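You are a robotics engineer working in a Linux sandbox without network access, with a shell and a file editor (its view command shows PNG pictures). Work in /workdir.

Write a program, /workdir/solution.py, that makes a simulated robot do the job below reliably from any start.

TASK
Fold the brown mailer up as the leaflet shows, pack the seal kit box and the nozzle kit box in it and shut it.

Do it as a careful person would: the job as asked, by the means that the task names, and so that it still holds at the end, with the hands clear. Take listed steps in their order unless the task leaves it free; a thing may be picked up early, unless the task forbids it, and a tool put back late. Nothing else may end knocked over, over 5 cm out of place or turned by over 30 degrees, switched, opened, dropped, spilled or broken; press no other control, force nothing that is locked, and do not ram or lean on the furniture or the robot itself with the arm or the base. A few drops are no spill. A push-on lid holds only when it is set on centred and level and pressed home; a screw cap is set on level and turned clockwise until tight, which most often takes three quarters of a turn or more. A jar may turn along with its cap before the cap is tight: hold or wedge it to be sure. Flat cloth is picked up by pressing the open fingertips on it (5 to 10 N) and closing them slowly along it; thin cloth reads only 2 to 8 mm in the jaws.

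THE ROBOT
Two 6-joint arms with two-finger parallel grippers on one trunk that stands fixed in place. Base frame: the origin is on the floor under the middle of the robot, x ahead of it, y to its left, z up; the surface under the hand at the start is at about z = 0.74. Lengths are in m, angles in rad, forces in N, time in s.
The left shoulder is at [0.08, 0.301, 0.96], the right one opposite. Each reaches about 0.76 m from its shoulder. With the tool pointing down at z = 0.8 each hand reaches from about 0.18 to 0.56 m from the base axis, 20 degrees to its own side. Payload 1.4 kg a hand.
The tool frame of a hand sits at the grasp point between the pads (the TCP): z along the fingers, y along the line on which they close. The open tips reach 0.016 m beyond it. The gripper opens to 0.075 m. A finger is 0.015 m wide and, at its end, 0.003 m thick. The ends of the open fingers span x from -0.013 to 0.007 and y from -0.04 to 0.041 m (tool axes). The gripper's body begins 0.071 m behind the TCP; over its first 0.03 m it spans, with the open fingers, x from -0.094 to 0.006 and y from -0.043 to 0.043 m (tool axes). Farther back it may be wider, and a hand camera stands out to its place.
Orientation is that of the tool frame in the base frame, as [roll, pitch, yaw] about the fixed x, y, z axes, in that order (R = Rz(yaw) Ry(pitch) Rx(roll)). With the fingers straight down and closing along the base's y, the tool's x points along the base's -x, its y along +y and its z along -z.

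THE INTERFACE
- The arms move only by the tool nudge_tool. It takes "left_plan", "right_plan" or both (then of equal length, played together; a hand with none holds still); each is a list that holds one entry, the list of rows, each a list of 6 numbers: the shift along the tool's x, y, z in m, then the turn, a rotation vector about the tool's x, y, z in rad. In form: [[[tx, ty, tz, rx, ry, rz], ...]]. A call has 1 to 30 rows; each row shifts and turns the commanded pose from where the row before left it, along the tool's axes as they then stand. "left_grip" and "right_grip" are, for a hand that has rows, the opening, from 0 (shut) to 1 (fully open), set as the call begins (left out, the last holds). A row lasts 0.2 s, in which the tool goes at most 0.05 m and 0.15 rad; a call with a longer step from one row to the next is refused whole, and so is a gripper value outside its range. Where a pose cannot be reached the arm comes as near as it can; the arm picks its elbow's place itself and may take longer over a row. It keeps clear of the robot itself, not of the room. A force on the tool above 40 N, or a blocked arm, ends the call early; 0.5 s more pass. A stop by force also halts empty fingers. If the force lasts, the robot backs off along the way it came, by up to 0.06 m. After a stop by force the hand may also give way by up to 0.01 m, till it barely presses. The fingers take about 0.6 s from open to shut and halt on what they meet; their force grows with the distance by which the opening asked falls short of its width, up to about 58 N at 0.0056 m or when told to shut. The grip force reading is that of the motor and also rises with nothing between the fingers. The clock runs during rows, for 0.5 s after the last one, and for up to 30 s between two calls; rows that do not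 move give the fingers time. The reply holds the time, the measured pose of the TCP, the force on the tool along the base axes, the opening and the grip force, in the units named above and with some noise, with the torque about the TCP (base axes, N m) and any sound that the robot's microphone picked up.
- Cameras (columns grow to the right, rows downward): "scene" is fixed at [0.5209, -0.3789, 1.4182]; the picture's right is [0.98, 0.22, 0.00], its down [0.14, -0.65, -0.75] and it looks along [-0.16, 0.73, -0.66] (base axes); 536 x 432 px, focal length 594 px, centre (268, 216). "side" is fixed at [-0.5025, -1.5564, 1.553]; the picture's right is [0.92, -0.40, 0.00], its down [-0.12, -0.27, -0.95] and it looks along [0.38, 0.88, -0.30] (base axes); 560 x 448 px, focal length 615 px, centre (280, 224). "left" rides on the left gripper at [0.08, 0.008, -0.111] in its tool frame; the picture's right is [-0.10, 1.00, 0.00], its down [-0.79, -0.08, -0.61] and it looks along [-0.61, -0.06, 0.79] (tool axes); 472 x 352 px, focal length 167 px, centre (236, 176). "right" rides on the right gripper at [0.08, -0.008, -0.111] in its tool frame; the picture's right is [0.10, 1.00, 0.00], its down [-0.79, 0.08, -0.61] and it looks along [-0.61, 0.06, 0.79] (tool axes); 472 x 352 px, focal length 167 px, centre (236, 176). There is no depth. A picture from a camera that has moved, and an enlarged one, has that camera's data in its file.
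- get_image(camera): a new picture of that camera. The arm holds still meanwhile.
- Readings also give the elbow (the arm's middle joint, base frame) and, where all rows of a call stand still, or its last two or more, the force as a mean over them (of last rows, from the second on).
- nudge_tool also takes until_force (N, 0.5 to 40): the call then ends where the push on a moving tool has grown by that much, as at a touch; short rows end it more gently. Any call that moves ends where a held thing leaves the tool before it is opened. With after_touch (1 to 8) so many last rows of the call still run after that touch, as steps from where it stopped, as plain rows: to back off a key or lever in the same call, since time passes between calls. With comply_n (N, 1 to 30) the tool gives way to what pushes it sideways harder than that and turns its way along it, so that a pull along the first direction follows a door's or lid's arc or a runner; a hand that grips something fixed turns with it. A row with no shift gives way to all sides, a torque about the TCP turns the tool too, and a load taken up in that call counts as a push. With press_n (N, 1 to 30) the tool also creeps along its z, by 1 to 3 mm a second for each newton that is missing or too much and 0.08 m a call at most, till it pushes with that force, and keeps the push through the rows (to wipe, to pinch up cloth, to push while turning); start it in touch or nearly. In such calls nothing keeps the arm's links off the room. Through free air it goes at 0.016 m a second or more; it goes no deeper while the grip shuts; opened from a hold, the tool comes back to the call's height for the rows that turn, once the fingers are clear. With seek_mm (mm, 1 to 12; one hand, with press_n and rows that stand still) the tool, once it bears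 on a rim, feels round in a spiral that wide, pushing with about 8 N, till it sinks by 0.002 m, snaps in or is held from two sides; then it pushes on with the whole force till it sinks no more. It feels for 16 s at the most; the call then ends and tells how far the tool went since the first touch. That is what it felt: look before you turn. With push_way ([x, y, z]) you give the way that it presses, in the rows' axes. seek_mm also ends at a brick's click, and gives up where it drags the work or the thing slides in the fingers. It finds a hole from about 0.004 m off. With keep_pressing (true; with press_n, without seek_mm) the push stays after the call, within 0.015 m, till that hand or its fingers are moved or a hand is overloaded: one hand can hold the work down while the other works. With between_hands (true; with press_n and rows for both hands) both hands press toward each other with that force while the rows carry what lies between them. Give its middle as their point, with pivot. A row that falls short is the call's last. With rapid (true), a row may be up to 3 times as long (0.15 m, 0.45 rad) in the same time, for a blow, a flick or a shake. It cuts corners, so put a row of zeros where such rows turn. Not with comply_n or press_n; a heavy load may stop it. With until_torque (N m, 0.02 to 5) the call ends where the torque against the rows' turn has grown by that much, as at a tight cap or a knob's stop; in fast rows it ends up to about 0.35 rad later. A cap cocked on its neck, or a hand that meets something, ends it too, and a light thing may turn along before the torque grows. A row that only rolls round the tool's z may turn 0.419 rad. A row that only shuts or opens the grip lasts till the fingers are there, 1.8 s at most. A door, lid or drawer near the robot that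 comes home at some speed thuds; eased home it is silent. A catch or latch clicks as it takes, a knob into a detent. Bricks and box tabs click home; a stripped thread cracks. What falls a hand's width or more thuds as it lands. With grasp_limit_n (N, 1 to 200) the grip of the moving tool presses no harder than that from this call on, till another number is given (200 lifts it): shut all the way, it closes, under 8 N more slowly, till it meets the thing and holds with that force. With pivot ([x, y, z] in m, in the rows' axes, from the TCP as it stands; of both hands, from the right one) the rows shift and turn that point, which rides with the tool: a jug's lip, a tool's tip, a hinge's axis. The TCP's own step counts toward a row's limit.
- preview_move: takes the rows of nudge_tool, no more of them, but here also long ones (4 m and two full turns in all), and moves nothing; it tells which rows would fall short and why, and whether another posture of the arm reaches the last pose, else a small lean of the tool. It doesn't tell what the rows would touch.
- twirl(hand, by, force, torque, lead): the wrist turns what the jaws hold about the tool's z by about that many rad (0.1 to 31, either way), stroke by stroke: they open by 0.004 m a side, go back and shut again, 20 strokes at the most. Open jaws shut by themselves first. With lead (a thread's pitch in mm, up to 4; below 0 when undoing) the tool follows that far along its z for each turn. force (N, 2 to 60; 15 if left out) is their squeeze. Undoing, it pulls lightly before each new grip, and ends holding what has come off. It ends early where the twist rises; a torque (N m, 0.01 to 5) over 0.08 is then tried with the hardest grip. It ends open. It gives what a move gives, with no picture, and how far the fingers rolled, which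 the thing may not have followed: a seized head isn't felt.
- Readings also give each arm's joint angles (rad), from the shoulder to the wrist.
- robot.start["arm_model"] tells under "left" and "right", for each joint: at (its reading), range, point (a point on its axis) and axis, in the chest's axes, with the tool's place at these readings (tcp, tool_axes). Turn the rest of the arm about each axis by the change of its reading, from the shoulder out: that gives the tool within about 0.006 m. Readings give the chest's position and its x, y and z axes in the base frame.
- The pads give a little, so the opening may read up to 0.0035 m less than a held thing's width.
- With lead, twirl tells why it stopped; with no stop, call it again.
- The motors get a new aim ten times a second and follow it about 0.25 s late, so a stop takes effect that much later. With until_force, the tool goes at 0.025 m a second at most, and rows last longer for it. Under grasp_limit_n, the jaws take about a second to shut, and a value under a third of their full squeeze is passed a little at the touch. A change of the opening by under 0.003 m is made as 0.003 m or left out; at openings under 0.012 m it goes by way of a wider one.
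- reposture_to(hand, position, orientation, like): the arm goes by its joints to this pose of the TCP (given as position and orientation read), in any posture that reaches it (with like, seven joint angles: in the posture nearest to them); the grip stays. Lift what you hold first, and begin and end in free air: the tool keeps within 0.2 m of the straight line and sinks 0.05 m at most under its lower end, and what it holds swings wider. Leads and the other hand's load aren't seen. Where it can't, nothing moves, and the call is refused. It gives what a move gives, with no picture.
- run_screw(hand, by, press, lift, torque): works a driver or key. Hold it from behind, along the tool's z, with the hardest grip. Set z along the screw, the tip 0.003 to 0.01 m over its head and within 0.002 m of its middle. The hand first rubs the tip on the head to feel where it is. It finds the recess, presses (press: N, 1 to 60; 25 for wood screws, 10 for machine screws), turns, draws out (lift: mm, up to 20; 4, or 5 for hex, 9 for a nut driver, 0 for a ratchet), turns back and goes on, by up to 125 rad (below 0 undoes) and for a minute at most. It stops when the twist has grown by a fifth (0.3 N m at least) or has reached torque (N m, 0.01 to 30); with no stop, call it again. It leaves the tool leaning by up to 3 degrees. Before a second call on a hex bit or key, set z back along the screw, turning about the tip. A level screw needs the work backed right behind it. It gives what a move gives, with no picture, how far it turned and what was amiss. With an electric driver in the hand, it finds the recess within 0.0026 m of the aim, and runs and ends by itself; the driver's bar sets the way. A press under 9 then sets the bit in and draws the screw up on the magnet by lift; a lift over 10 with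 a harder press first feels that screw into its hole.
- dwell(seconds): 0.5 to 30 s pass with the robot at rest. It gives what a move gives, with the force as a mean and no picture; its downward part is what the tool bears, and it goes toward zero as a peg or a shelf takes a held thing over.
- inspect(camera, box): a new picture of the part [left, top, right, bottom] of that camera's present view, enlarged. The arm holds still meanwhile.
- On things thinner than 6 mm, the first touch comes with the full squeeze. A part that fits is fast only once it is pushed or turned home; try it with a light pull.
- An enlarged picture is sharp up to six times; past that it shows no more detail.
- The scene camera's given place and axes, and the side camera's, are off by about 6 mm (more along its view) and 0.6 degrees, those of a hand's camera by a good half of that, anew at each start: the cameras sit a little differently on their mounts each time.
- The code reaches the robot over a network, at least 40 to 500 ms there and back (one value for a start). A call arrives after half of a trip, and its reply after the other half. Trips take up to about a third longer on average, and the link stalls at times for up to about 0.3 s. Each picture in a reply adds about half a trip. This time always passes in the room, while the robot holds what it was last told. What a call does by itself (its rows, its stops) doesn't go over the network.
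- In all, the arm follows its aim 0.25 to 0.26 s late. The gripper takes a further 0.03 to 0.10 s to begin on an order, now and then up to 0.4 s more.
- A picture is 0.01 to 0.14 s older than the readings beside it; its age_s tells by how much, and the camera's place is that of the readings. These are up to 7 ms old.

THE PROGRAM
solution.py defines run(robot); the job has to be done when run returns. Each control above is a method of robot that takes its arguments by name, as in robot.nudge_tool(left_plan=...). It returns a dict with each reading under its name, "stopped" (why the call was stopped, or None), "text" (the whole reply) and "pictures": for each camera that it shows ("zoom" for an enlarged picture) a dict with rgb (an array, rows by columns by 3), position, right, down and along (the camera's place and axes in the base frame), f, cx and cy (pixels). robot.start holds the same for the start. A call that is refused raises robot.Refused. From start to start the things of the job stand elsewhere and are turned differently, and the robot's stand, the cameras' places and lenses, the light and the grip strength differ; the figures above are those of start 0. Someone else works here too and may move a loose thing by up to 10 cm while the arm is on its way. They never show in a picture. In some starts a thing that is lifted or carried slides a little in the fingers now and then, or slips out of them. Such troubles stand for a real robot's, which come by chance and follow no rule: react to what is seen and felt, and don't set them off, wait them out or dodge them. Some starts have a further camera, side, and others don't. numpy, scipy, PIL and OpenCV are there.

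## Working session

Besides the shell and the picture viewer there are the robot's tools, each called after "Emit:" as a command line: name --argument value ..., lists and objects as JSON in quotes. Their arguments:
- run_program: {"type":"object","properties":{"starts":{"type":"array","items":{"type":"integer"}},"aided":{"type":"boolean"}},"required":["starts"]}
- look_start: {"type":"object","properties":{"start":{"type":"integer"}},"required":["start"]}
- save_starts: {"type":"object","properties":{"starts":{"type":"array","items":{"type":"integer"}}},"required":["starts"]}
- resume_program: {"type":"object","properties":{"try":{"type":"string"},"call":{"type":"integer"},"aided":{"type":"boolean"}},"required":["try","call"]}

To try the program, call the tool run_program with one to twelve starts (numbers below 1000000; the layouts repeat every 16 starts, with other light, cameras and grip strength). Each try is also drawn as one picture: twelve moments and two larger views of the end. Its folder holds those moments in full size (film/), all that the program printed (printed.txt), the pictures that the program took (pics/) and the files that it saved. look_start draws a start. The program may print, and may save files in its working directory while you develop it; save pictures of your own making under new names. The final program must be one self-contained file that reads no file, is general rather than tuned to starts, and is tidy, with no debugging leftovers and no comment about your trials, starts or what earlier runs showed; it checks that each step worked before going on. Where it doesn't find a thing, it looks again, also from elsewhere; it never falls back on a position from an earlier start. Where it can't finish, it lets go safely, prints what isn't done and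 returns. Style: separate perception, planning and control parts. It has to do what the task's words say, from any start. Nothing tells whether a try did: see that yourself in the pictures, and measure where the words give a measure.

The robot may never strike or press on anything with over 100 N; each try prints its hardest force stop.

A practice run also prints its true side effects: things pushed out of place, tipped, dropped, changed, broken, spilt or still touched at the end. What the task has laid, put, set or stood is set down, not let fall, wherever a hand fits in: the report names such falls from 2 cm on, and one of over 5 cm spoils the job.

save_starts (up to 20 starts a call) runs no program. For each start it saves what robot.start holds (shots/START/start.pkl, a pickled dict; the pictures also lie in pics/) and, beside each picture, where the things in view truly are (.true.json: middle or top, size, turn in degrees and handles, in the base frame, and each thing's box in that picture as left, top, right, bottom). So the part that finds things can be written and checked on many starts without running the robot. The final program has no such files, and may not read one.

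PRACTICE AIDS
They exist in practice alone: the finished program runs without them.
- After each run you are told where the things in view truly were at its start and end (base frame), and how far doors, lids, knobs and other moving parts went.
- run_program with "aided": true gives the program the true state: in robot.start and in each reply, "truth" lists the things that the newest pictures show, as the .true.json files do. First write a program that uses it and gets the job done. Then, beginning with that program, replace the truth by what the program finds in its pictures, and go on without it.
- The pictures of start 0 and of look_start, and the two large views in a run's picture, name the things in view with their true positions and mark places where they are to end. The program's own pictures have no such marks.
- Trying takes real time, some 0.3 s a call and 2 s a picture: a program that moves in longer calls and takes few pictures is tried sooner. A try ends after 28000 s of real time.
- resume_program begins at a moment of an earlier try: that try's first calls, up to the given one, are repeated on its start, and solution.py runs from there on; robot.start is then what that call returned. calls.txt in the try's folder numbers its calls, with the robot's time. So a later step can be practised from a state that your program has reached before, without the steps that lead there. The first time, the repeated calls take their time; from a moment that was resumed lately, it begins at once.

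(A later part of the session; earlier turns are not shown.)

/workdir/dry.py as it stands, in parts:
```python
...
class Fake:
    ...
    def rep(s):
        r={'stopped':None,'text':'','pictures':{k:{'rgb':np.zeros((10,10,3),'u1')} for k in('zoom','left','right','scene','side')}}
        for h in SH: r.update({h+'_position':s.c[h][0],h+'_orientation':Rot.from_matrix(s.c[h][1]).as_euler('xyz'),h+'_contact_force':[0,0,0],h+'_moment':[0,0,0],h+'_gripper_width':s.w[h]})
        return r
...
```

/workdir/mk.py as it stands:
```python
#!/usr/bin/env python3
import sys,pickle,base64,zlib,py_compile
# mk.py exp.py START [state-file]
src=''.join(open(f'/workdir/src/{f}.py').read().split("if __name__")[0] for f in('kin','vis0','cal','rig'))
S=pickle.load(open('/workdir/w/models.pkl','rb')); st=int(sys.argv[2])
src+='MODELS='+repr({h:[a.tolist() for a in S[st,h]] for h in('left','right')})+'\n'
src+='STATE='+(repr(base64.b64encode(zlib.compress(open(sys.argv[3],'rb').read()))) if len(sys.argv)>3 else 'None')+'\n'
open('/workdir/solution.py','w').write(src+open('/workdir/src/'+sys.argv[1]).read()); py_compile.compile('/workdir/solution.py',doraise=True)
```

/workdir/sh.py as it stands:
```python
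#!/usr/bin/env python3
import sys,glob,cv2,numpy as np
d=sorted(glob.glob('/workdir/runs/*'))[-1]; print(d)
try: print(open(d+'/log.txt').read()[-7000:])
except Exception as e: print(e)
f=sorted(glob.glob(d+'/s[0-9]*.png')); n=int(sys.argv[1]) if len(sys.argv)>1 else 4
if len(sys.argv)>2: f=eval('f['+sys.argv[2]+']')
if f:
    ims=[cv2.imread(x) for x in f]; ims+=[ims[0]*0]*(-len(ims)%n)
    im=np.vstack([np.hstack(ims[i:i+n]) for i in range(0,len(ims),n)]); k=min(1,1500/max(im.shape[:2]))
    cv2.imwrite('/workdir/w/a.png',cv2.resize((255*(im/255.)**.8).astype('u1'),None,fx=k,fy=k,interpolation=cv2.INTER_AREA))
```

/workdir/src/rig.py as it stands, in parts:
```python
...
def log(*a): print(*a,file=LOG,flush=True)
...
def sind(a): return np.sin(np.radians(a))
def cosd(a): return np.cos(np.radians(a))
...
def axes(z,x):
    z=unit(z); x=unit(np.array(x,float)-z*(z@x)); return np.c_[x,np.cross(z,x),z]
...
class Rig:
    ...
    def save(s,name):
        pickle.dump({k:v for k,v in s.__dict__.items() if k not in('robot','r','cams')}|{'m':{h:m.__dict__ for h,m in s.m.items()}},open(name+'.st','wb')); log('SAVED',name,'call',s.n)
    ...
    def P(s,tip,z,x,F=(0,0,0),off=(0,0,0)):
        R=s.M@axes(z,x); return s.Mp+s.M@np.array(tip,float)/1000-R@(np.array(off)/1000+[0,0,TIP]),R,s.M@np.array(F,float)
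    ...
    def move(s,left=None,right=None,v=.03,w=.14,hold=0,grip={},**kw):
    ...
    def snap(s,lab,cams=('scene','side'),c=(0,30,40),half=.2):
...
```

View /workdir/start0/pics/000_scene.png

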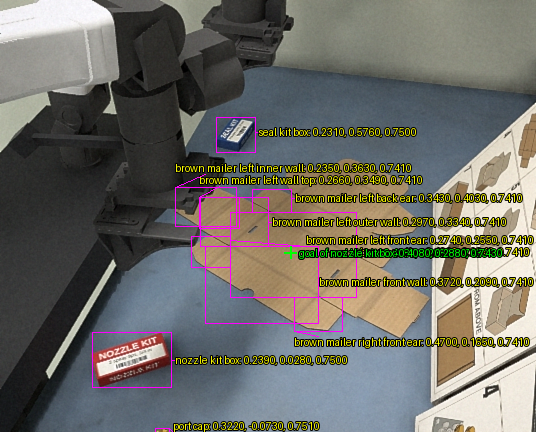

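View /workdir/w/all_scene.png

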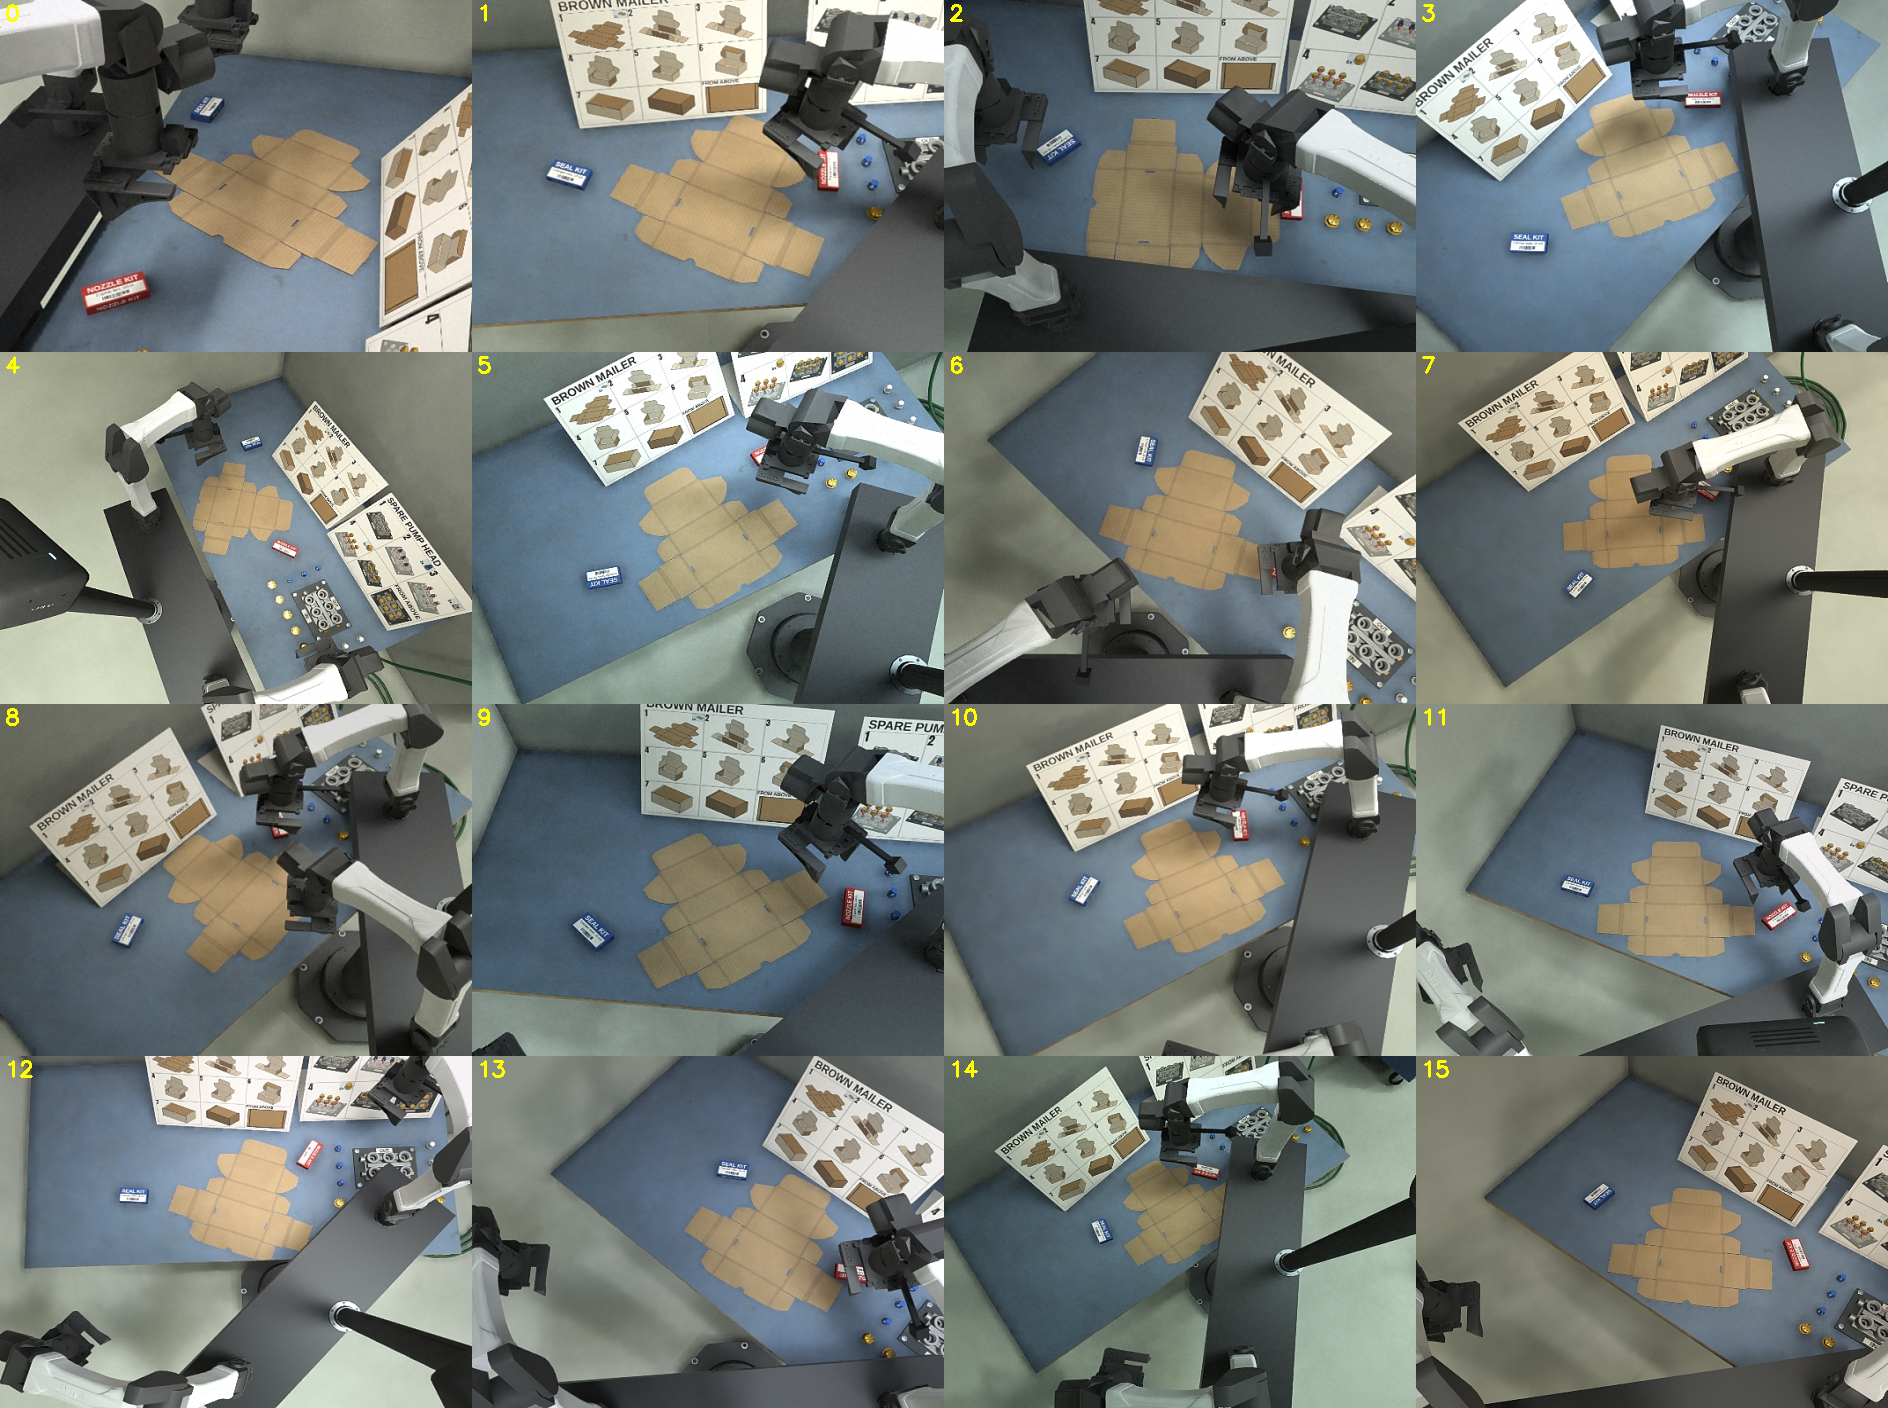

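View /workdir/w/leaf.png

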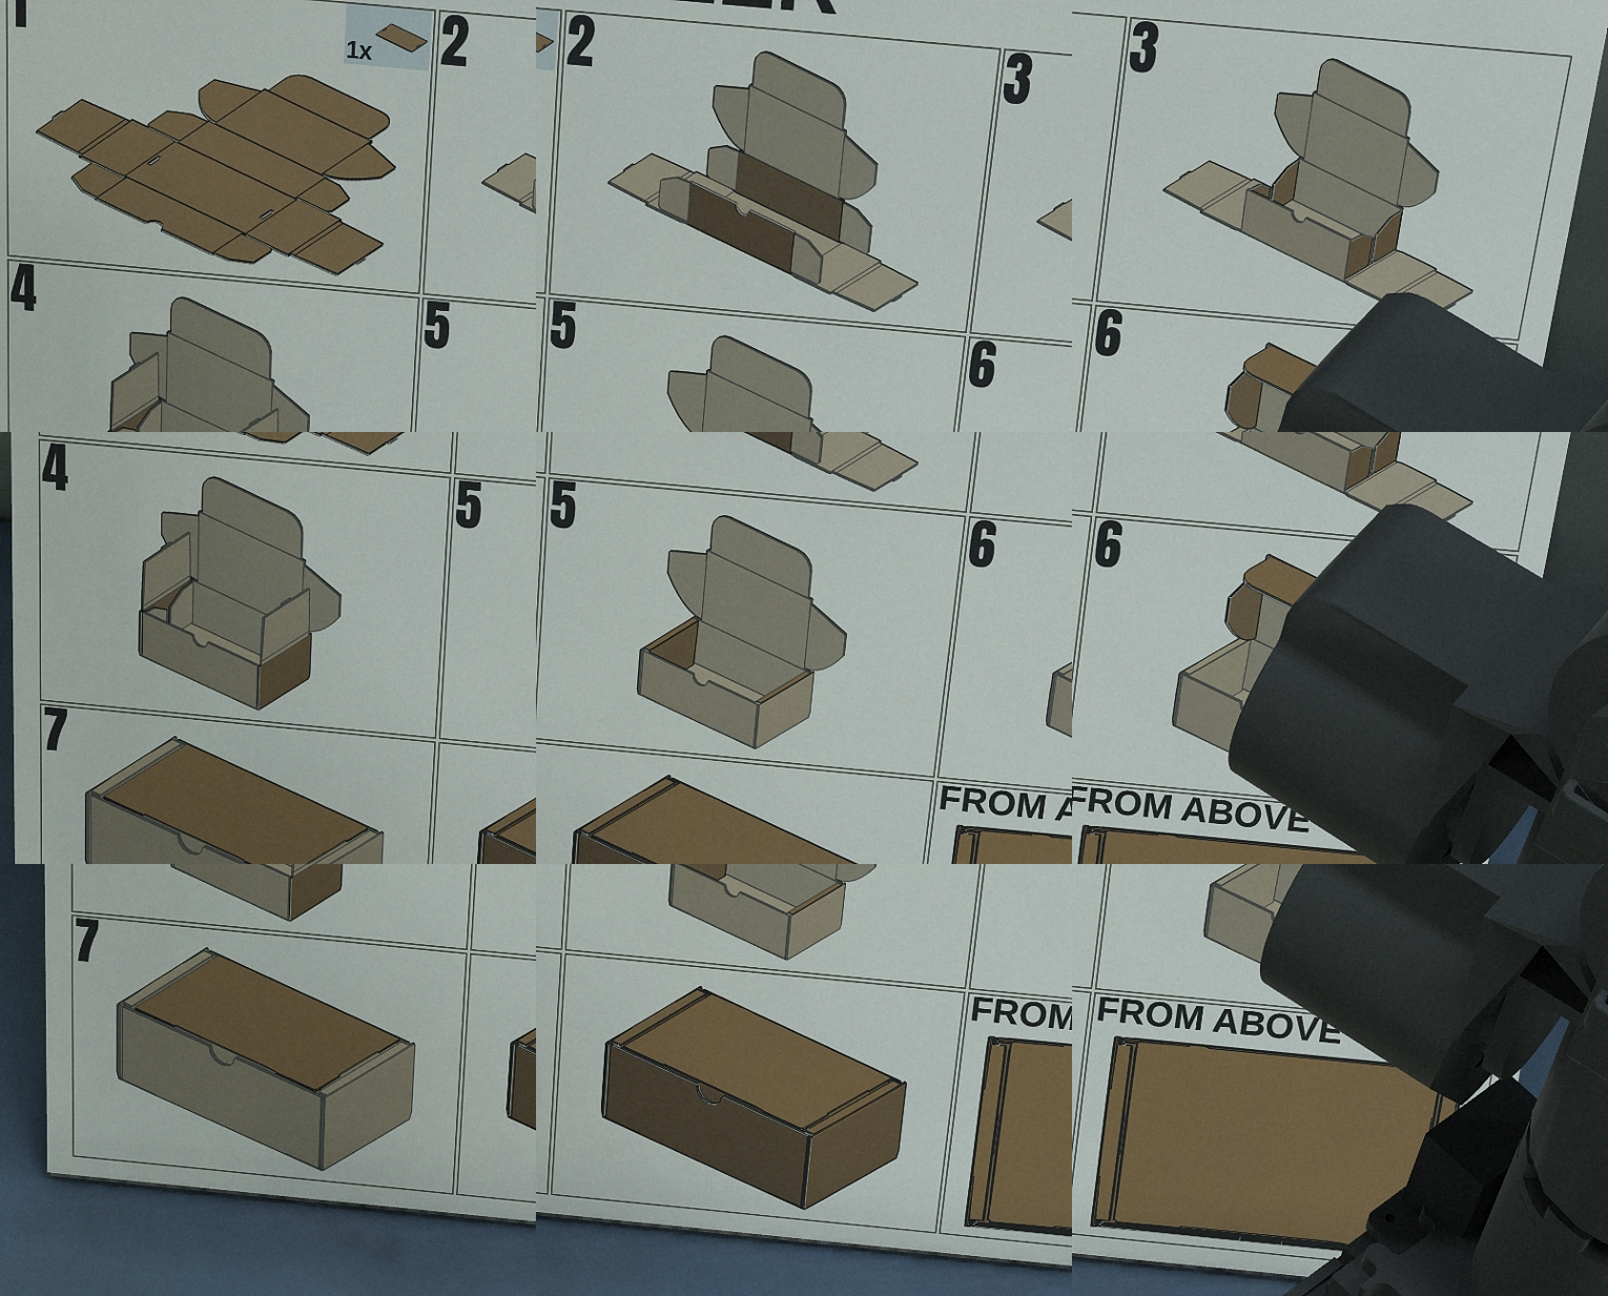

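```bash
cd /workdir; cat > src/x6.py <<'EOF'
def main(g,P):
    X=(1,0,0); x0=40
    def H(y,z,a,w,F=0):
        # finger 1 (inside) tip at (y,z); hand leans inward by a
        Z=(0,-sind(a),-cosd(a)); R=axes(Z,X); s=np.sign(R[1,1])
        return P((x0,y,z),Z,X,(0,0,-F),off=(0,s*w/2,0))
    g.move(right=[H(-46,120,0,75)],grip={'right':1})
    g.move(right=[H(-46,15,-3,75)])
    g.move(right=[H(-46,3,-3,75)],v=.005)
    g.move(right=[H(-46,3,-3,75,10)],hold=2); g.snap('down',('side',),c=(x0,-85,10),half=.07)
    g.move(right=[H(-47,3,-3,66,10)],hold=4,grip={'right':66/75}); g.snap('closed',('side',),c=(x0,-85,10),half=.07)
    g.save('pinch')
    for a in (3,10,20,30,42):
        g.move(right=[H(-48,3,a,66,10)],w=.05,hold=1); g.snap(f'a{a}',('side',),c=(x0,-85,10),half=.07)
    g.move(right=[H(-48,3,42,66,10)],hold=4,grip={'right':1}); g.snap('open',('side',),c=(x0,-85,10),half=.07)
    g.move(right=[H(-40,80,30,75)]); g.snap('up',('side',),c=(x0,-85,10),half=.07)
EOF
./mk.py x6.py 9 && ./dry.py 9
```

```text
UNREACHABLE right 0 [ 0.5  1.2  1.1  1.4  1.2 -1.1]
ABORT reach
 dry done
```

```bash
cd /workdir; cat > src/x6.py <<'EOF'
def main(g,P):
    X=(0,-1,0); y0=-25; hx=158
    def H(x,z,a,w,F=0):
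        # finger 1 (inside) tip at (x,z); hand leans inward by a
        Z=(sind(a),0,-cosd(a)); R=axes(Z,X); s=-np.sign(R[0,1])
        return P((hx+x,y0,z),Z,X,(0,0,-F),off=(0,s*w/2,0))
    c=(185,y0,10)
    g.move(right=[H(-8,120,0,75)],grip={'right':1})
    g.move(right=[H(-8,15,-3,75)])
    g.move(right=[H(-8,3,-3,75)],v=.005)
    g.move(right=[H(-8,3,-3,75,10)],hold=2); g.snap('down',('side',),c=c,half=.07)
    g.move(right=[H(-7,3,-3,65,10)],hold=4,grip={'right':65/75}); g.snap('closed',('side',),c=c,half=.07)
    g.save('pinch')
    for a in (3,10,20,30,42):
        g.move(right=[H(-6,3,a,65,10)],w=.05,hold=1); g.snap(f'a{a}',('side',),c=c,half=.07)
    g.move(right=[H(-6,3,42,65,10)],hold=4,grip={'right':1}); g.snap('open',('side',),c=c,half=.07)
    g.move(right=[H(-20,80,42,75)]); g.snap('up',('side',),c=c,half=.07)
EOF
./mk.py x6.py 9 && ./dry.py 9
```

```text
 dry done
```

Emit:
run_program --starts '[9]' --aided true

```text
start 9: the program ran to its end; ended at 20 s after 21 calls; force stops 0; side effects: none; picture: runs/014_start9/film.png
truly, at the start (base frame, m): brown mailer middle [0.389, -0.088, 0.741], turned -99.0 degrees; seal kit box middle [0.572, 0.161, 0.75], turned -174.0 degrees; brown mailer inside top [0.393, -0.089, 0.743], turned -99.0 degrees; nozzle kit box middle [0.255, -0.316, 0.75], turned -52.0 degrees; brown mailer right wall top middle [0.365, -0.241, 0.741], turned to -0.0 degrees (shut 90.0, open 0.0); brown mailer right inner wall middle [0.36, -0.275, 0.741], turned to -0.0 degrees (shut 90.0, open 0.0); brown mailer right front ear middle [0.292, -0.182, 0.741], turned to -0.0 degrees (shut 90.0, open 0.0); brown mailer right outer wall middle [0.371, -0.207, 0.741], turned to -0.0 degrees (shut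 90.0, open 0.0); brown mailer right back ear middle [0.453, -0.207, 0.741], turned to 0.0 degrees (shut 90.0, open 0.0); brown mailer front wall middle [0.308, -0.075, 0.741], turned to 0.0 degrees (shut 90.0, open 0.0); inlet valve middle [0.182, -0.37, 0.753], turned -135.0 degrees; inlet valve middle [0.224, -0.412, 0.753], turned -110.0 degrees; brown mailer back wall middle [0.471, -0.101, 0.741], turned to -0.0 degrees (shut 90.0, open 0.0); inlet valve middle [0.267, -0.455, 0.753], turned -85.0 degrees; brown mailer right lid wing middle [0.536, -0.213, 0.741], turned to 0.0 degrees (shut 90.0, open 0.0); brown mailer left front ear middle [0.325, 0.031, 0.741], turned to -0.0 degrees (shut 90.0, open 0.0)
truly, at the end (base frame, m): brown mailer middle [0.389, -0.088, 0.742], turned -99.0 degrees; seal kit box middle [0.572, 0.161, 0.75], turned -174.0 degrees; brown mailer inside top [0.393, -0.089, 0.743], turned -99.0 degrees; nozzle kit box middle [0.255, -0.316, 0.75], turned -52.0 degrees; brown mailer right wall top middle [0.366, -0.242, 0.742], turned to 1.1 degrees (shut 90.0, open 0.0); brown mailer right inner wall middle [0.361, -0.275, 0.742], turned to -0.7 degrees (shut 90.0, open 0.0); brown mailer right outer wall middle [0.371, -0.207, 0.742], turned to -0.0 degrees (shut 90.0, open 0.0); brown mailer right front ear middle [0.292, -0.182, 0.742], turned to 0.0 degrees (shut 90.0, open 0.0); brown mailer right back ear middle [0.454, -0.207, 0.742], turned to -0.0 degrees (shut 90.0, open 0.0); brown mailer front wall middle [0.308, -0.076, 0.742], turned to 0.0 degrees (shut 90.0, open 0.0); brown mailer back wall middle [0.471, -0.101, 0.742], turned to -0.0 degrees (shut 90.0, open 0.0); brown mailer right lid wing middle [0.537, -0.212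, 0.742], turned to 0.0 degrees (shut 90.0, open 0.0); inlet valve middle [0.182, -0.37, 0.753], turned -135.0 degrees; inlet valve middle [0.224, -0.412, 0.753], turned -110.0 degrees; inlet valve middle [0.267, -0.455, 0.753], turned -85.0 degrees; brown mailer lid middle [0.552, -0.113, 0.742], turned to 0.0 degrees (shut 90.0, open 0.0)
truly, parts that move: brown mailer right wall top turns from 90 (shut) to 0 (open) degrees: -0 at the start, -0 to 5.4 on the way, 1.1 at the end; brown mailer right inner wall turns from 90 (shut) to 0 (open) degrees: -0 at the start, -0.7 to 6.7 on the way, -0.7 at the end; brown mailer right front ear turns from 90 (shut) to 0 (open) degrees: -0 at the start, -0 to -0 on the way, 0 at the end; brown mailer right outer wall turns from 90 (shut) to 0 (open) degrees: -0 at the start, -0.1 to -0 on the way, -0 at the end; brown mailer right back ear turns from 90 (shut) to 0 (open) degrees: 0 at the start, 0 to 0 on the way, -0 at the end; brown mailer front wall turns from 90 (shut) to 0 (open) degrees: 0 at the start, 0 to 0 on the way, 0 at the end; brown mailer back wall turns from 90 (shut) to 0 (open) degrees: -0 at the start, -0 to -0 on the way, -0 at the end; brown mailer right lid wing turns from 90 (shut) to 0 (open) degrees: 0 at the start, 0 to 0 on the way, 0 at the end
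```

```bash
cd /workdir; ./sh.py 3
```

```text
/workdir/runs/014_start9
[4] down L [-483.5 -175.5  194.8] F[-0.1 -0.7 -0.4] w75.0 R [189.5 -23.7   1.4] F[-1.8  1.4 11.5] w74.8
       {'M': (0.0, 0.0, 1.0, -99.0, 0)}
[6] closed L [-483.5 -175.5  194.8] F[-0.8  0.1 -0.1] w75.0 R [187.6 -24.    0.7] F[ 1.  -0.1  8.9] w65.3
       {'M': (2.0, -1.0, 2.0, -99.0, 0), 'rwt': 0.1}
SAVED pinch call 7
[8] a3 L [-483.5 -175.5  194.8] F[ 0.9  0.7 -0.8] w75.0 R [187.2 -24.    3.6] F[ 1.5 -0.6  9.1] w65.0
       {'M': (2.0, -1.0, 2.0, -99.0, 0), 'riw': 3.2, 'rwt': 1.9, 'row': -0.1}
[10] a10 L [-483.5 -175.5  194.8] F[ 0.1 -0.4 -0.4] w75.0 R [186.3 -24.1   7.6] F[ 2.4 -0.3  8.6] w64.8
       {'M': (2.0, -1.0, 2.0, -99.0, 0), 'riw': 6.7, 'rwt': 5.4, 'row': -0.1}
[12] a20 L [-483.5 -175.5  194.8] F[-0.1  0.7  0. ] w75.0 R [183.8 -24.5  13. ] F[ 3.7 -1.1  9. ] w64.3
       {'M': (2.0, -1.0, 2.0, -99.0, 0), 'riw': -0.7, 'rwt': 0.7, 'row': -0.1}
[14] a30 L [-483.5 -175.5  194.8] F[-0.2  0.6 -0.3] w75.0 R [181.5 -24.8  18.1] F[ 2.9 -1.2  9.3] w64.3
       {'M': (2.0, -1.0, 2.0, -99.0, 0), 'riw': -0.7, 'rwt': 0.7, 'row': -0.1}
[16] a42 L [-483.5 -175.5  194.8] F[ 1.  -0.1 -0.3] w75.0 R [177.2 -25.3  23.6] F[ 2.1 -1.   9.3] w64.0
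       {'M': (2.0, -1.0, 2.0, -99.0, 0), 'rwt': 0.7, 'riw': -0.7, 'row': -0.1}
[18] open L [-483.5 -175.5  194.8] F[-0.4  0.2  0.3] w75.0 R [180.3 -24.9  27.3] F[ 1.8  0.1 11.3] w74.2
       {'M': (2.0, -1.0, 2.0, -99.0, 0), 'rwt': 1.1, 'riw': -0.7, 'row': -0.1}
[20] up L [-483.5 -175.5  194.8] F[ 0.   0.4 -0.6] w75.0 R [169.5 -21.5 102.6] F[ 3.9 -1.9  0. ] w75.0
       {'M': (0.0, 0.0, 2.0, -99.0, 0), 'rwt': 1.1, 'riw': -0.7}
```

View /workdir/w/a.png

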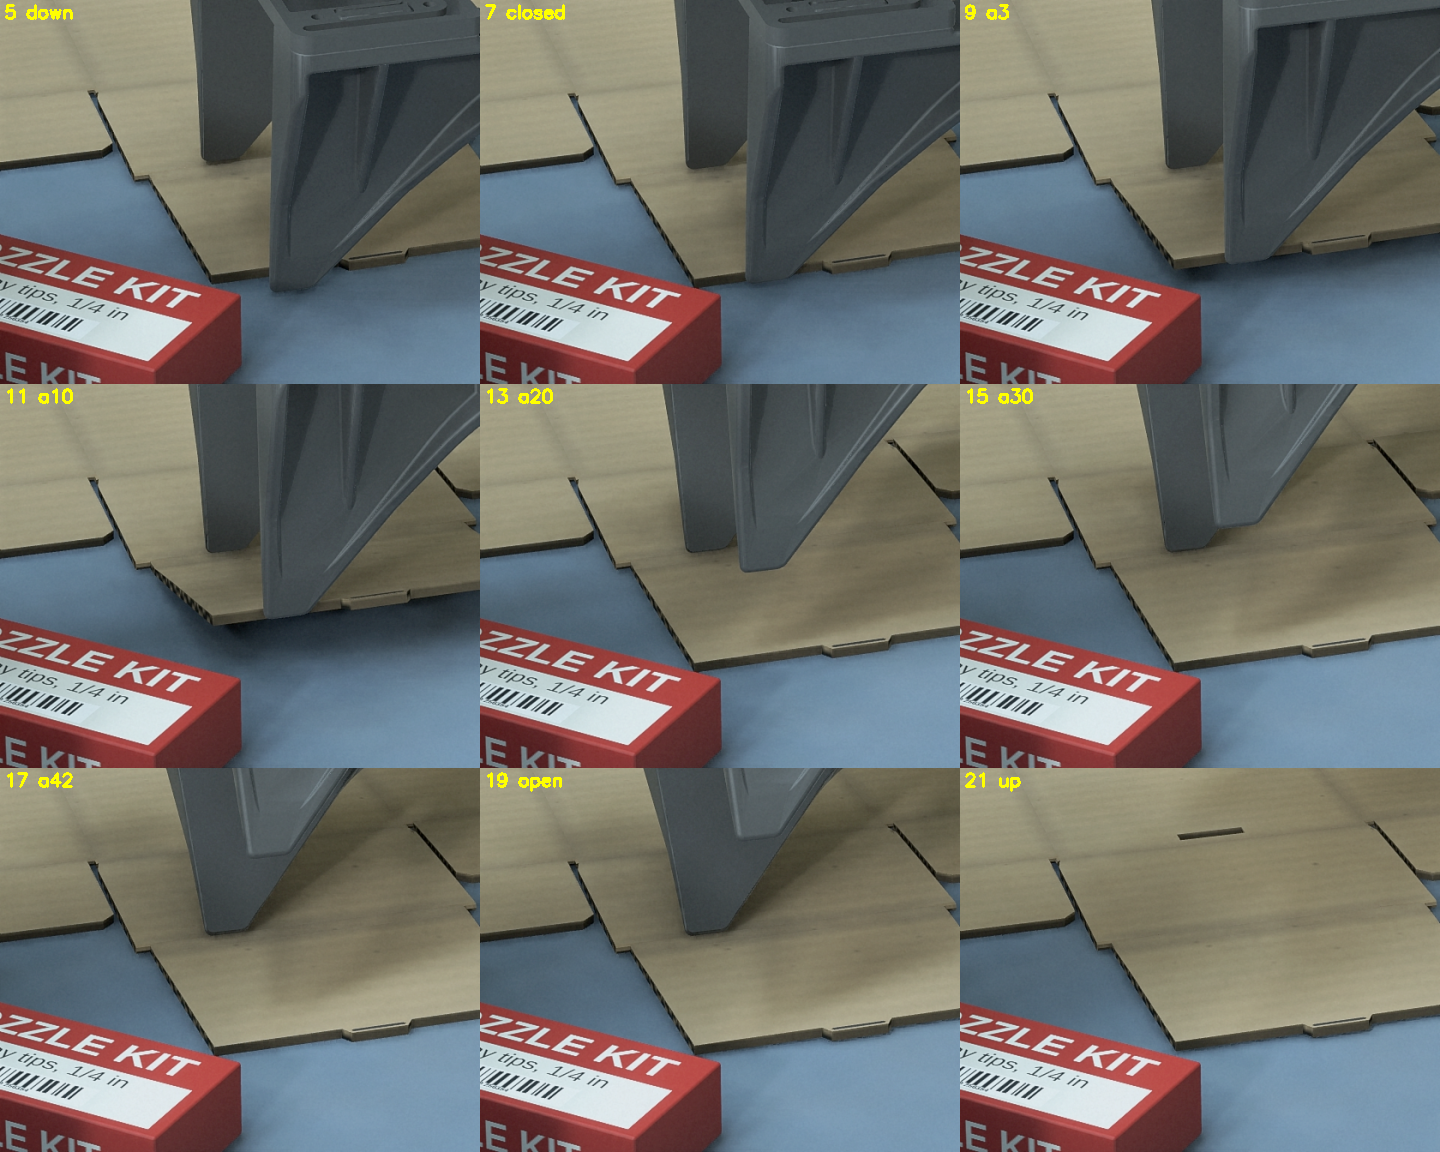

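```bash
cd /workdir; cat > src/x6.py <<'EOF'
def main(g,P):
    X=(0,-1,0); y0=-25; hx=158
    def H(x,z,a,w,F=0):
        # finger 1 (inside) tip at (x,z); hand leans inward by a
        Z=(sind(a),0,-cosd(a)); R=axes(Z,X); s=-np.sign(R[0,1])
        return P((hx+x,y0,z),Z,X,(0,0,-F),off=(0,s*w/2,0))
    c=(185,y0,20)
    def S(l): g.snap(l,('side',),c=c,half=.07); log('      grasp',g.r['right_grasp_force'])
    g.move(right=[H(-7,3,-3,65,14)],hold=8,grip={'right':0},grasp_limit_n=5); S('closed')
    for a in (10,20,30,42):
        g.move(right=[H(-6,3,a,g.r['right_gripper_width']*1000,14)],w=.05,hold=1); S(f'a{a}')
    g.save('lifted')
    g.move(right=[H(-6,3,42,65,10)],hold=4,grip={'right':1},grasp_limit_n=200); S('open')
    g.move(right=[H(-20,80,42,75)]); S('up')
EOF
./mk.py x6.py 9 runs/014_start9/pinch.st && sed -i "s/h+'_gripper_width':s.w\[h\]/h+'_gripper_width':s.w[h],h+'_grasp_force':0/" dry.py && ./dry.py 9
```

```text
call 16 {'right-b-table': 8}
 dry done
```

Emit:
resume_program --try "runs/014_start9" --call 7 --aided true

```text
start 9: the program ran to its end; ended at 21 s after 14 calls; force stops 0; side effects: none; picture: runs/015_start9/film.png
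truly, at the start (base frame, m): brown mailer middle [0.389, -0.088, 0.741], turned -99.0 degrees; seal kit box middle [0.572, 0.161, 0.75], turned -174.0 degrees; brown mailer inside top [0.393, -0.089, 0.743], turned -99.0 degrees; nozzle kit box middle [0.255, -0.316, 0.75], turned -52.0 degrees; brown mailer right wall top middle [0.365, -0.241, 0.741], turned to -0.0 degrees (shut 90.0, open 0.0); brown mailer right inner wall middle [0.36, -0.275, 0.741], turned to -0.0 degrees (shut 90.0, open 0.0); brown mailer right front ear middle [0.292, -0.182, 0.741], turned to -0.0 degrees (shut 90.0, open 0.0); brown mailer right outer wall middle [0.371, -0.207, 0.741], turned to -0.0 degrees (shut 90.0, open 0.0); brown mailer right back ear middle [0.453, -0.207, 0.741], turned to 0.0 degrees (shut 90.0, open 0.0); brown mailer front wall middle [0.308, -0.075, 0.741], turned to 0.0 degrees (shut 90.0, open 0.0); inlet valve middle [0.182, -0.37, 0.753], turned -135.0 degrees; inlet valve middle [0.224, -0.412, 0.753], turned -110.0 degrees; brown mailer back wall middle [0.471, -0.101, 0.741], turned to -0.0 degrees (shut 90.0, open 0.0); inlet valve middle [0.267, -0.455, 0.753], turned -85.0 degrees; brown mailer right lid wing middle [0.536, -0.213, 0.741], turned to 0.0 degrees (shut 90.0, open 0.0); brown mailer left front ear middle [0.325, 0.031, 0.741], turned to -0.0 degrees (shut 90.0, open 0.0)
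truly, at the end (base frame, m): brown mailer middle [0.39, -0.086, 0.742], turned -99.0 degrees; seal kit box middle [0.572, 0.161, 0.75], turned -174.0 degrees; brown mailer inside top [0.394, -0.087, 0.743], turned -99.0 degrees; nozzle kit box middle [0.255, -0.316, 0.75], turned -52.0 degrees; brown mailer right inner wall middle [0.362, -0.271, 0.751], turned to 17.7 degrees (shut 90.0, open 0.0); brown mailer right wall top middle [0.367, -0.239, 0.742], turned to -0.3 degrees (shut 90.0, open 0.0); brown mailer right outer wall middle [0.372, -0.205, 0.742], turned to 0.0 degrees (shut 90.0, open 0.0); brown mailer right front ear middle [0.293, -0.18, 0.742], turned to 0.0 degrees (shut 90.0, open 0.0); brown mailer right back ear middle [0.454, -0.205, 0.742], turned to 0.0 degrees (shut 90.0, open 0.0); brown mailer front wall middle [0.309, -0.073, 0.742], turned to 0.1 degrees (shut 90.0, open 0.0); brown mailer back wall middle [0.473, -0.099, 0.742], turned to -0.0 degrees (shut 90.0, open 0.0); brown mailer right lid wing middle [0.537, -0.21, 0.742], turned to 0.0 degrees (shut 90.0, open 0.0); inlet valve middle [0.182, -0.37, 0.753], turned -135.0 degrees; inlet valve middle [0.224, -0.412, 0.753], turned -110.0 degrees; inlet valve middle [0.267, -0.455, 0.753], turned -85.0 degrees; brown mailer lid middle [0.553, -0.111, 0.742], turned to -0.0 degrees (shut 90.0, open 0.0)
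truly, parts that move: brown mailer right wall top turns from 90 (shut) to 0 (open) degrees: -0 at the start, -0.5 to 7.9 on the way, -0.3 at the end; brown mailer right inner wall turns from 90 (shut) to 0 (open) degrees: -0 at the start, -0 to 44.3 on the way, 17.7 at the end; brown mailer right front ear turns from 90 (shut) to 0 (open) degrees: -0 at the start, -0 to -0 on the way, 0 at the end; brown mailer right outer wall turns from 90 (shut) to 0 (open) degrees: -0 at the start, -0.2 to -0 on the way, 0 at the end; brown mailer right back ear turns from 90 (shut) to 0 (open) degrees: 0 at the start, 0 to 0 on the way, 0 at the end; brown mailer front wall turns from 90 (shut) to 0 (open) degrees: 0 at the start, 0 to 0.1 on the way, 0.1 at the end; brown mailer back wall turns from 90 (shut) to 0 (open) degrees: -0 at the start, -0.1 to -0 on the way, -0 at the end; brown mailer right lid wing turns from 90 (shut) to 0 (open) degrees: 0 at the start, 0 to 0 on the way, 0 at the end
```

```bash
cd /workdir; ./sh.py 4
```

```text
/workdir/runs/015_start9
[8] closed L [-483.5 -175.5  194.8] F[-0.   0.8  0.8] w75.0 R [188.  -23.9   0.9] F[ 1.8 -0.9 14.7] w62.5
       {'M': (1.0, -1.0, 2.0, -99.0, 0), 'riw': 0.1, 'rwt': 0.1, 'row': -0.2}
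      grasp 6.8
[10] a10 L [-483.5 -175.5  194.8] F[-0.5 -0.1 -0.2] w75.0 R [186.1 -24.1   7.5] F[ 3.4 -1.1 15.7] w62.1
       {'M': (1.0, 0.0, 2.0, -99.0, 0), 'riw': 10.0, 'rwt': 2.6, 'row': -0.2}
      grasp 4.8
[12] a20 L [-483.5 -175.5  194.8] F[-0.2 -0.7 -0.4] w75.0 R [183.6 -24.4  12.9] F[ 2.9 -0.3 14.5] w61.9
       {'M': (1.0, 0.0, 2.0, -99.0, 0), 'riw': 15.2, 'rwt': 7.9, 'row': -0.2}
      grasp 3.5
[14] a30 L [-483.5 -175.5  194.8] F[0.6 0.5 0.3] w75.0 R [181.3 -24.3  17.1] F[ 3.8 -0.9 13.1] w58.7
       {'M': (0.0, 0.0, 2.0, -99.0, 0), 'riw': 27.4, 'rwt': 4.7, 'row': -0.2, 'fw': 0.1, 'bw': -0.1}
      grasp 5.1
[16] a42 L [-483.5 -175.5  194.8] F[ 0.5 -0.1 -0.2] w75.0 R [178.1 -25.5  22.5] F[ 5.  -3.2 14.8] w54.4
       {'M': (0.0, 0.0, 2.0, -99.0, 0), 'riw': 44.3, 'rwt': 0.6, 'row': -0.1, 'fw': 0.1}
      grasp 12.6
SAVED lifted call 17
[18] open L [-483.5 -175.5  194.8] F[-0.3  0.9  0.9] w75.0 R [181.8 -24.8  27.8] F[ 1.8 -1.   9.4] w74.2
       {'M': (-1.0, 1.0, 2.0, -99.0, 0), 'riw': 17.7, 'rwt': -0.5, 'fw': 0.1}
      grasp 0.1
[20] up L [-483.5 -175.5  194.8] F[-0.4  0.4  1. ] w75.0 R [170.4 -21.  103.2] F[-1.6  2.3 -2.5] w74.8
       {'M': (-2.0, 1.0, 2.0, -99.0, 0), 'riw': 17.7, 'rwt': -0.3, 'fw': 0.1}
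      grasp 0.1
```

View /workdir/w/a.png

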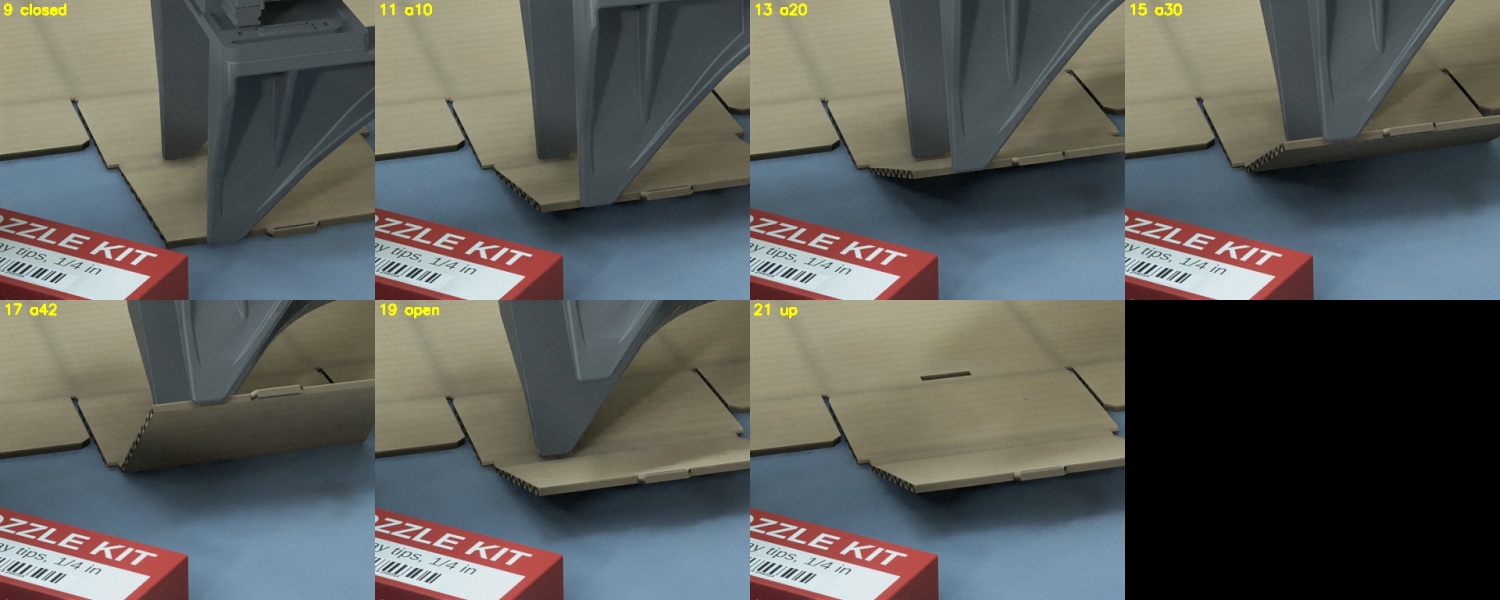

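```bash
cd /workdir
cat > src/x6.py <<'EOF'
def main(g,P):
    X=(0,-1,0); y0=-25; hx=158
    def H(x,z,a,w,F=0):
        Z=(sind(a),0,-cosd(a)); R=axes(Z,X); s=-np.sign(R[0,1])
        return P((hx+x,y0,z),Z,X,(0,0,-F),off=(0,s*w/2,0))
    c=(160,y0,30)
    def S(l): g.snap(l,('side',),c=c,half=.09); log('      grasp',g.r['right_grasp_force'])
    def W(): return g.r['right_gripper_width']*1000
    def to(a,w1,F=8):
        w0=W(); n=max(1,int(abs(w1-w0)/7+.5))
        for w in np.linspace(w0,w1,n+1)[1:]: g.move(right=[H(-3,3,a,w,F)],grip={'right':w/75},grasp_limit_n=200)
    g.move(right=[H(-3,3,0,W(),10)],w=.05,hold=1); S('back')
    to(0,30); S('30'); to(0,60); S('rel')
    to(0,5); S('5'); to(0,60); S('rel')
    for a in (25,50):
        to(0,6); g.move(right=[H(-3,3,a,6,8)],w=.08,hold=1); S(f'a{a}')
        to(a,12); g.move(right=[H(-3,3,15,12,8)],w=.08,hold=1) if 0 else 0
        to(a,66); S('rel')
    g.move(hold=25,right=[g.goal['right']]); S('wait')
EOF
./mk.py x6.py 9 runs/015_start9/lifted.st && ./dry.py 9
```

```text
call 77 {'right-b-table': 9}
call 79 {'right-b-table': 11}
call 80 {'right-b-table': 14}
 dry done
```

Emit:
resume_program --try "runs/015_start9" --call 17 --aided true

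```text
start 9: the program ran to its end; ended at 98 s after 71 calls; force stops 0; side effects: spares mailer right inner is still touched; picture: runs/016_start9/film.png
truly, at the start (base frame, m): brown mailer middle [0.389, -0.088, 0.741], turned -99.0 degrees; seal kit box middle [0.572, 0.161, 0.75], turned -174.0 degrees; brown mailer inside top [0.393, -0.089, 0.743], turned -99.0 degrees; nozzle kit box middle [0.255, -0.316, 0.75], turned -52.0 degrees; brown mailer right wall top middle [0.365, -0.241, 0.741], turned to -0.0 degrees (shut 90.0, open 0.0); brown mailer right inner wall middle [0.36, -0.275, 0.741], turned to -0.0 degrees (shut 90.0, open 0.0); brown mailer right front ear middle [0.292, -0.182, 0.741], turned to -0.0 degrees (shut 90.0, open 0.0); brown mailer right outer wall middle [0.371, -0.207, 0.741], turned to -0.0 degrees (shut 90.0, open 0.0); brown mailer right back ear middle [0.453, -0.207, 0.741], turned to 0.0 degrees (shut 90.0, open 0.0); brown mailer front wall middle [0.308, -0.075, 0.741], turned to 0.0 degrees (shut 90.0, open 0.0); inlet valve middle [0.182, -0.37, 0.753], turned -135.0 degrees; inlet valve middle [0.224, -0.412, 0.753], turned -110.0 degrees; brown mailer back wall middle [0.471, -0.101, 0.741], turned to -0.0 degrees (shut 90.0, open 0.0); inlet valve middle [0.267, -0.455, 0.753], turned -85.0 degrees; brown mailer right lid wing middle [0.536, -0.213, 0.741], turned to 0.0 degrees (shut 90.0, open 0.0); brown mailer left front ear middle [0.325, 0.031, 0.741], turned to -0.0 degrees (shut 90.0, open 0.0)
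truly, at the end (base frame, m): brown mailer middle [0.393, -0.067, 0.742], turned -99.0 degrees; seal kit box middle [0.572, 0.161, 0.75], turned -174.0 degrees; brown mailer inside top [0.396, -0.068, 0.744], turned -99.0 degrees; nozzle kit box middle [0.255, -0.316, 0.75], turned -52.0 degrees; brown mailer right inner wall middle [0.363, -0.254, 0.741], turned to 5.7 degrees (shut 90.0, open 0.0); brown mailer right wall top middle [0.368, -0.22, 0.742], turned to -4.6 degrees (shut 90.0, open 0.0); brown mailer right outer wall middle [0.374, -0.186, 0.743], turned to -1.6 degrees (shut 90.0, open 0.0); brown mailer right front ear middle [0.295, -0.161, 0.744], turned to 0.0 degrees (shut 90.0, open 0.0); brown mailer right back ear middle [0.456, -0.186, 0.743], turned to 0.0 degrees (shut 90.0, open 0.0); inlet valve middle [0.182, -0.37, 0.753], turned -135.0 degrees; inlet valve middle [0.224, -0.412, 0.753], turned -110.0 degrees; brown mailer front wall middle [0.311, -0.054, 0.742], turned to 0.0 degrees (shut 90.0, open 0.0); brown mailer right lid wing middle [0.539, -0.192, 0.743], turned to -0.0 degrees (shut 90.0, open 0.0); inlet valve middle [0.267, -0.455, 0.753], turned -85.0 degrees; brown mailer back wall middle [0.475, -0.08, 0.742], turned to -0.2 degrees (shut 90.0, open 0.0); brown mailer lid middle [0.555, -0.093, 0.742], turned to 0.1 degrees (shut 90.0, open 0.0)
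truly, parts that move: brown mailer right wall top turns from 90 (shut) to 0 (open) degrees: -0 at the start, -5.1 to 7.9 on the way, -4.6 at the end; brown mailer right inner wall turns from 90 (shut) to 0 (open) degrees: -0 at the start, -0 to 44.3 on the way, 5.7 at the end; brown mailer right front ear turns from 90 (shut) to 0 (open) degrees: -0 at the start, -0 to -0 on the way, 0 at the end; brown mailer right outer wall turns from 90 (shut) to 0 (open) degrees: -0 at the start, -1.7 to -0 on the way, -1.6 at the end; brown mailer right back ear turns from 90 (shut) to 0 (open) degrees: 0 at the start, 0 to 0 on the way, 0 at the end; brown mailer front wall turns from 90 (shut) to 0 (open) degrees: 0 at the start, 0 to 0.1 on the way, 0 at the end; brown mailer back wall turns from 90 (shut) to 0 (open) degrees: -0 at the start, -0.2 to -0 on the way, -0.2 at the end; brown mailer right lid wing turns from 90 (shut) to 0 (open) degrees: 0 at the start, 0 to 0 on the way, -0 at the end
```

```bash
cd /workdir; ./sh.py 4
```

```text
/workdir/runs/016_start9
[18] back L [-483.6 -175.5  194.8] F[0.1 0.8 0.8] w75.0 R [191.6 -23.8   4.2] F[ 1.9  2.5 11. ] w40.6
       {'M': (-4.0, 1.0, 2.0, -99.0, 0), 'riw': 8.2, 'rwt': -3.8, 'row': -0.5, 'fw': 0.1, 'bw': -0.1}
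      grasp 11.1
[21] 30 L [-483.5 -175.5  194.8] F[-0.2 -0.7 -0.4] w75.0 R [182.8 -24.6   2.8] F[ 3.9 -0.1  9.4] w30.0
       {'M': (-11.0, 0.0, 2.0, -99.0, 0), 'riw': 6.0, 'rwt': -5.0, 'row': -1.3, 'fw': 0.1, 'bw': -0.1, 'l': 0.1}
      grasp 0.0
[26] rel L [-483.5 -175.5  194.8] F[ 0.3 -0.4 -0.2] w75.0 R [189.5 -24.2   3. ] F[-0.3  3.6 10.1] w60.1
       {'M': (-21.0, 1.0, 3.0, -99.0, 1), 'riw': 5.8, 'rwt': -4.7, 'row': -1.6, 'fw': 0.1, 'bw': -0.2, 'l': 0.1}
      grasp 0.1
[35] 5 L [-483.5 -175.5  194.8] F[-0.9  0.1  0.7] w75.0 R [166.5 -24.6   2.4] F[ 2.7 -1.4  7.4] w4.8
       {'M': (-15.0, 1.0, 2.0, -99.0, 1), 'riw': 5.7, 'rwt': -4.7, 'row': -1.6, 'bw': -0.1, 'l': 0.1}
      grasp 0.2
[44] rel L [-483.5 -175.5  194.8] F[ 0.2 -0.6 -0.3] w75.0 R [185.7 -24.1   2.7] F[-0.9  2.9  6.9] w60.1
       {'M': (-25.0, 1.0, 2.0, -99.0, 1), 'riw': 5.7, 'rwt': -4.6, 'row': -1.6, 'bw': -0.1, 'l': 0.1}
      grasp 0.0
[54] a25 L [-483.6 -175.5  194.8] F[ 0.2  0.3 -0.2] w75.0 R [166.8 -25.2   3.8] F[ 2.6 -0.6  6.6] w5.6
       {'M': (-19.0, -0.0, 2.0, -99.0, 1), 'riw': 5.7, 'rwt': -4.6, 'row': -1.6, 'bw': -0.2, 'l': 0.1}
      grasp 0.1
[64] rel L [-483.5 -175.5  194.8] F[ 0.9  0.7 -0.3] w75.0 R [192.7 -24.3  17.9] F[-0.3  1.6  7.5] w65.5
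       {'M': (-20.0, -0.0, 2.0, -99.0, 1), 'riw': 5.7, 'rwt': -4.6, 'row': -1.6, 'bw': -0.1, 'l': 0.1}
      grasp 0.0
[75] a50 L [-483.6 -175.5  194.8] F[-0.  -0.5  0.5] w75.0 R [164.9 -25.5   5.2] F[ 4.2 -2.2  6.7] w5.8
       {'M': (-20.0, -0.0, 2.0, -99.0, 1), 'riw': 5.7, 'rwt': -4.6, 'row': -1.6, 'bw': -0.1, 'l': 0.1}
      grasp 0.0
[85] rel L [-483.6 -175.5  194.8] F[ 0.2 -0.9  0.1] w75.0 R [182.5 -24.7  28.6] F[0.3 1.4 7.1] w65.4
       {'M': (-21.0, 1.0, 2.0, -99.0, 1), 'riw': 5.7, 'rwt': -4.6, 'row': -1.6, 'bw': -0.2, 'l': 0.1}
      grasp 0.0
[87] wait L [-483.5 -175.4  194.8] F[ 0.2  0.2 -0.1] w75.0 R [182.3 -25.   28.5] F[0.1 0.9 6.4] w65.5
       {'M': (-21.0, 1.0, 2.0, -99.0, 1), 'riw': 5.7, 'rwt': -4.6, 'row': -1.6, 'bw': -0.2, 'l': 0.1}
      grasp 0.1
```

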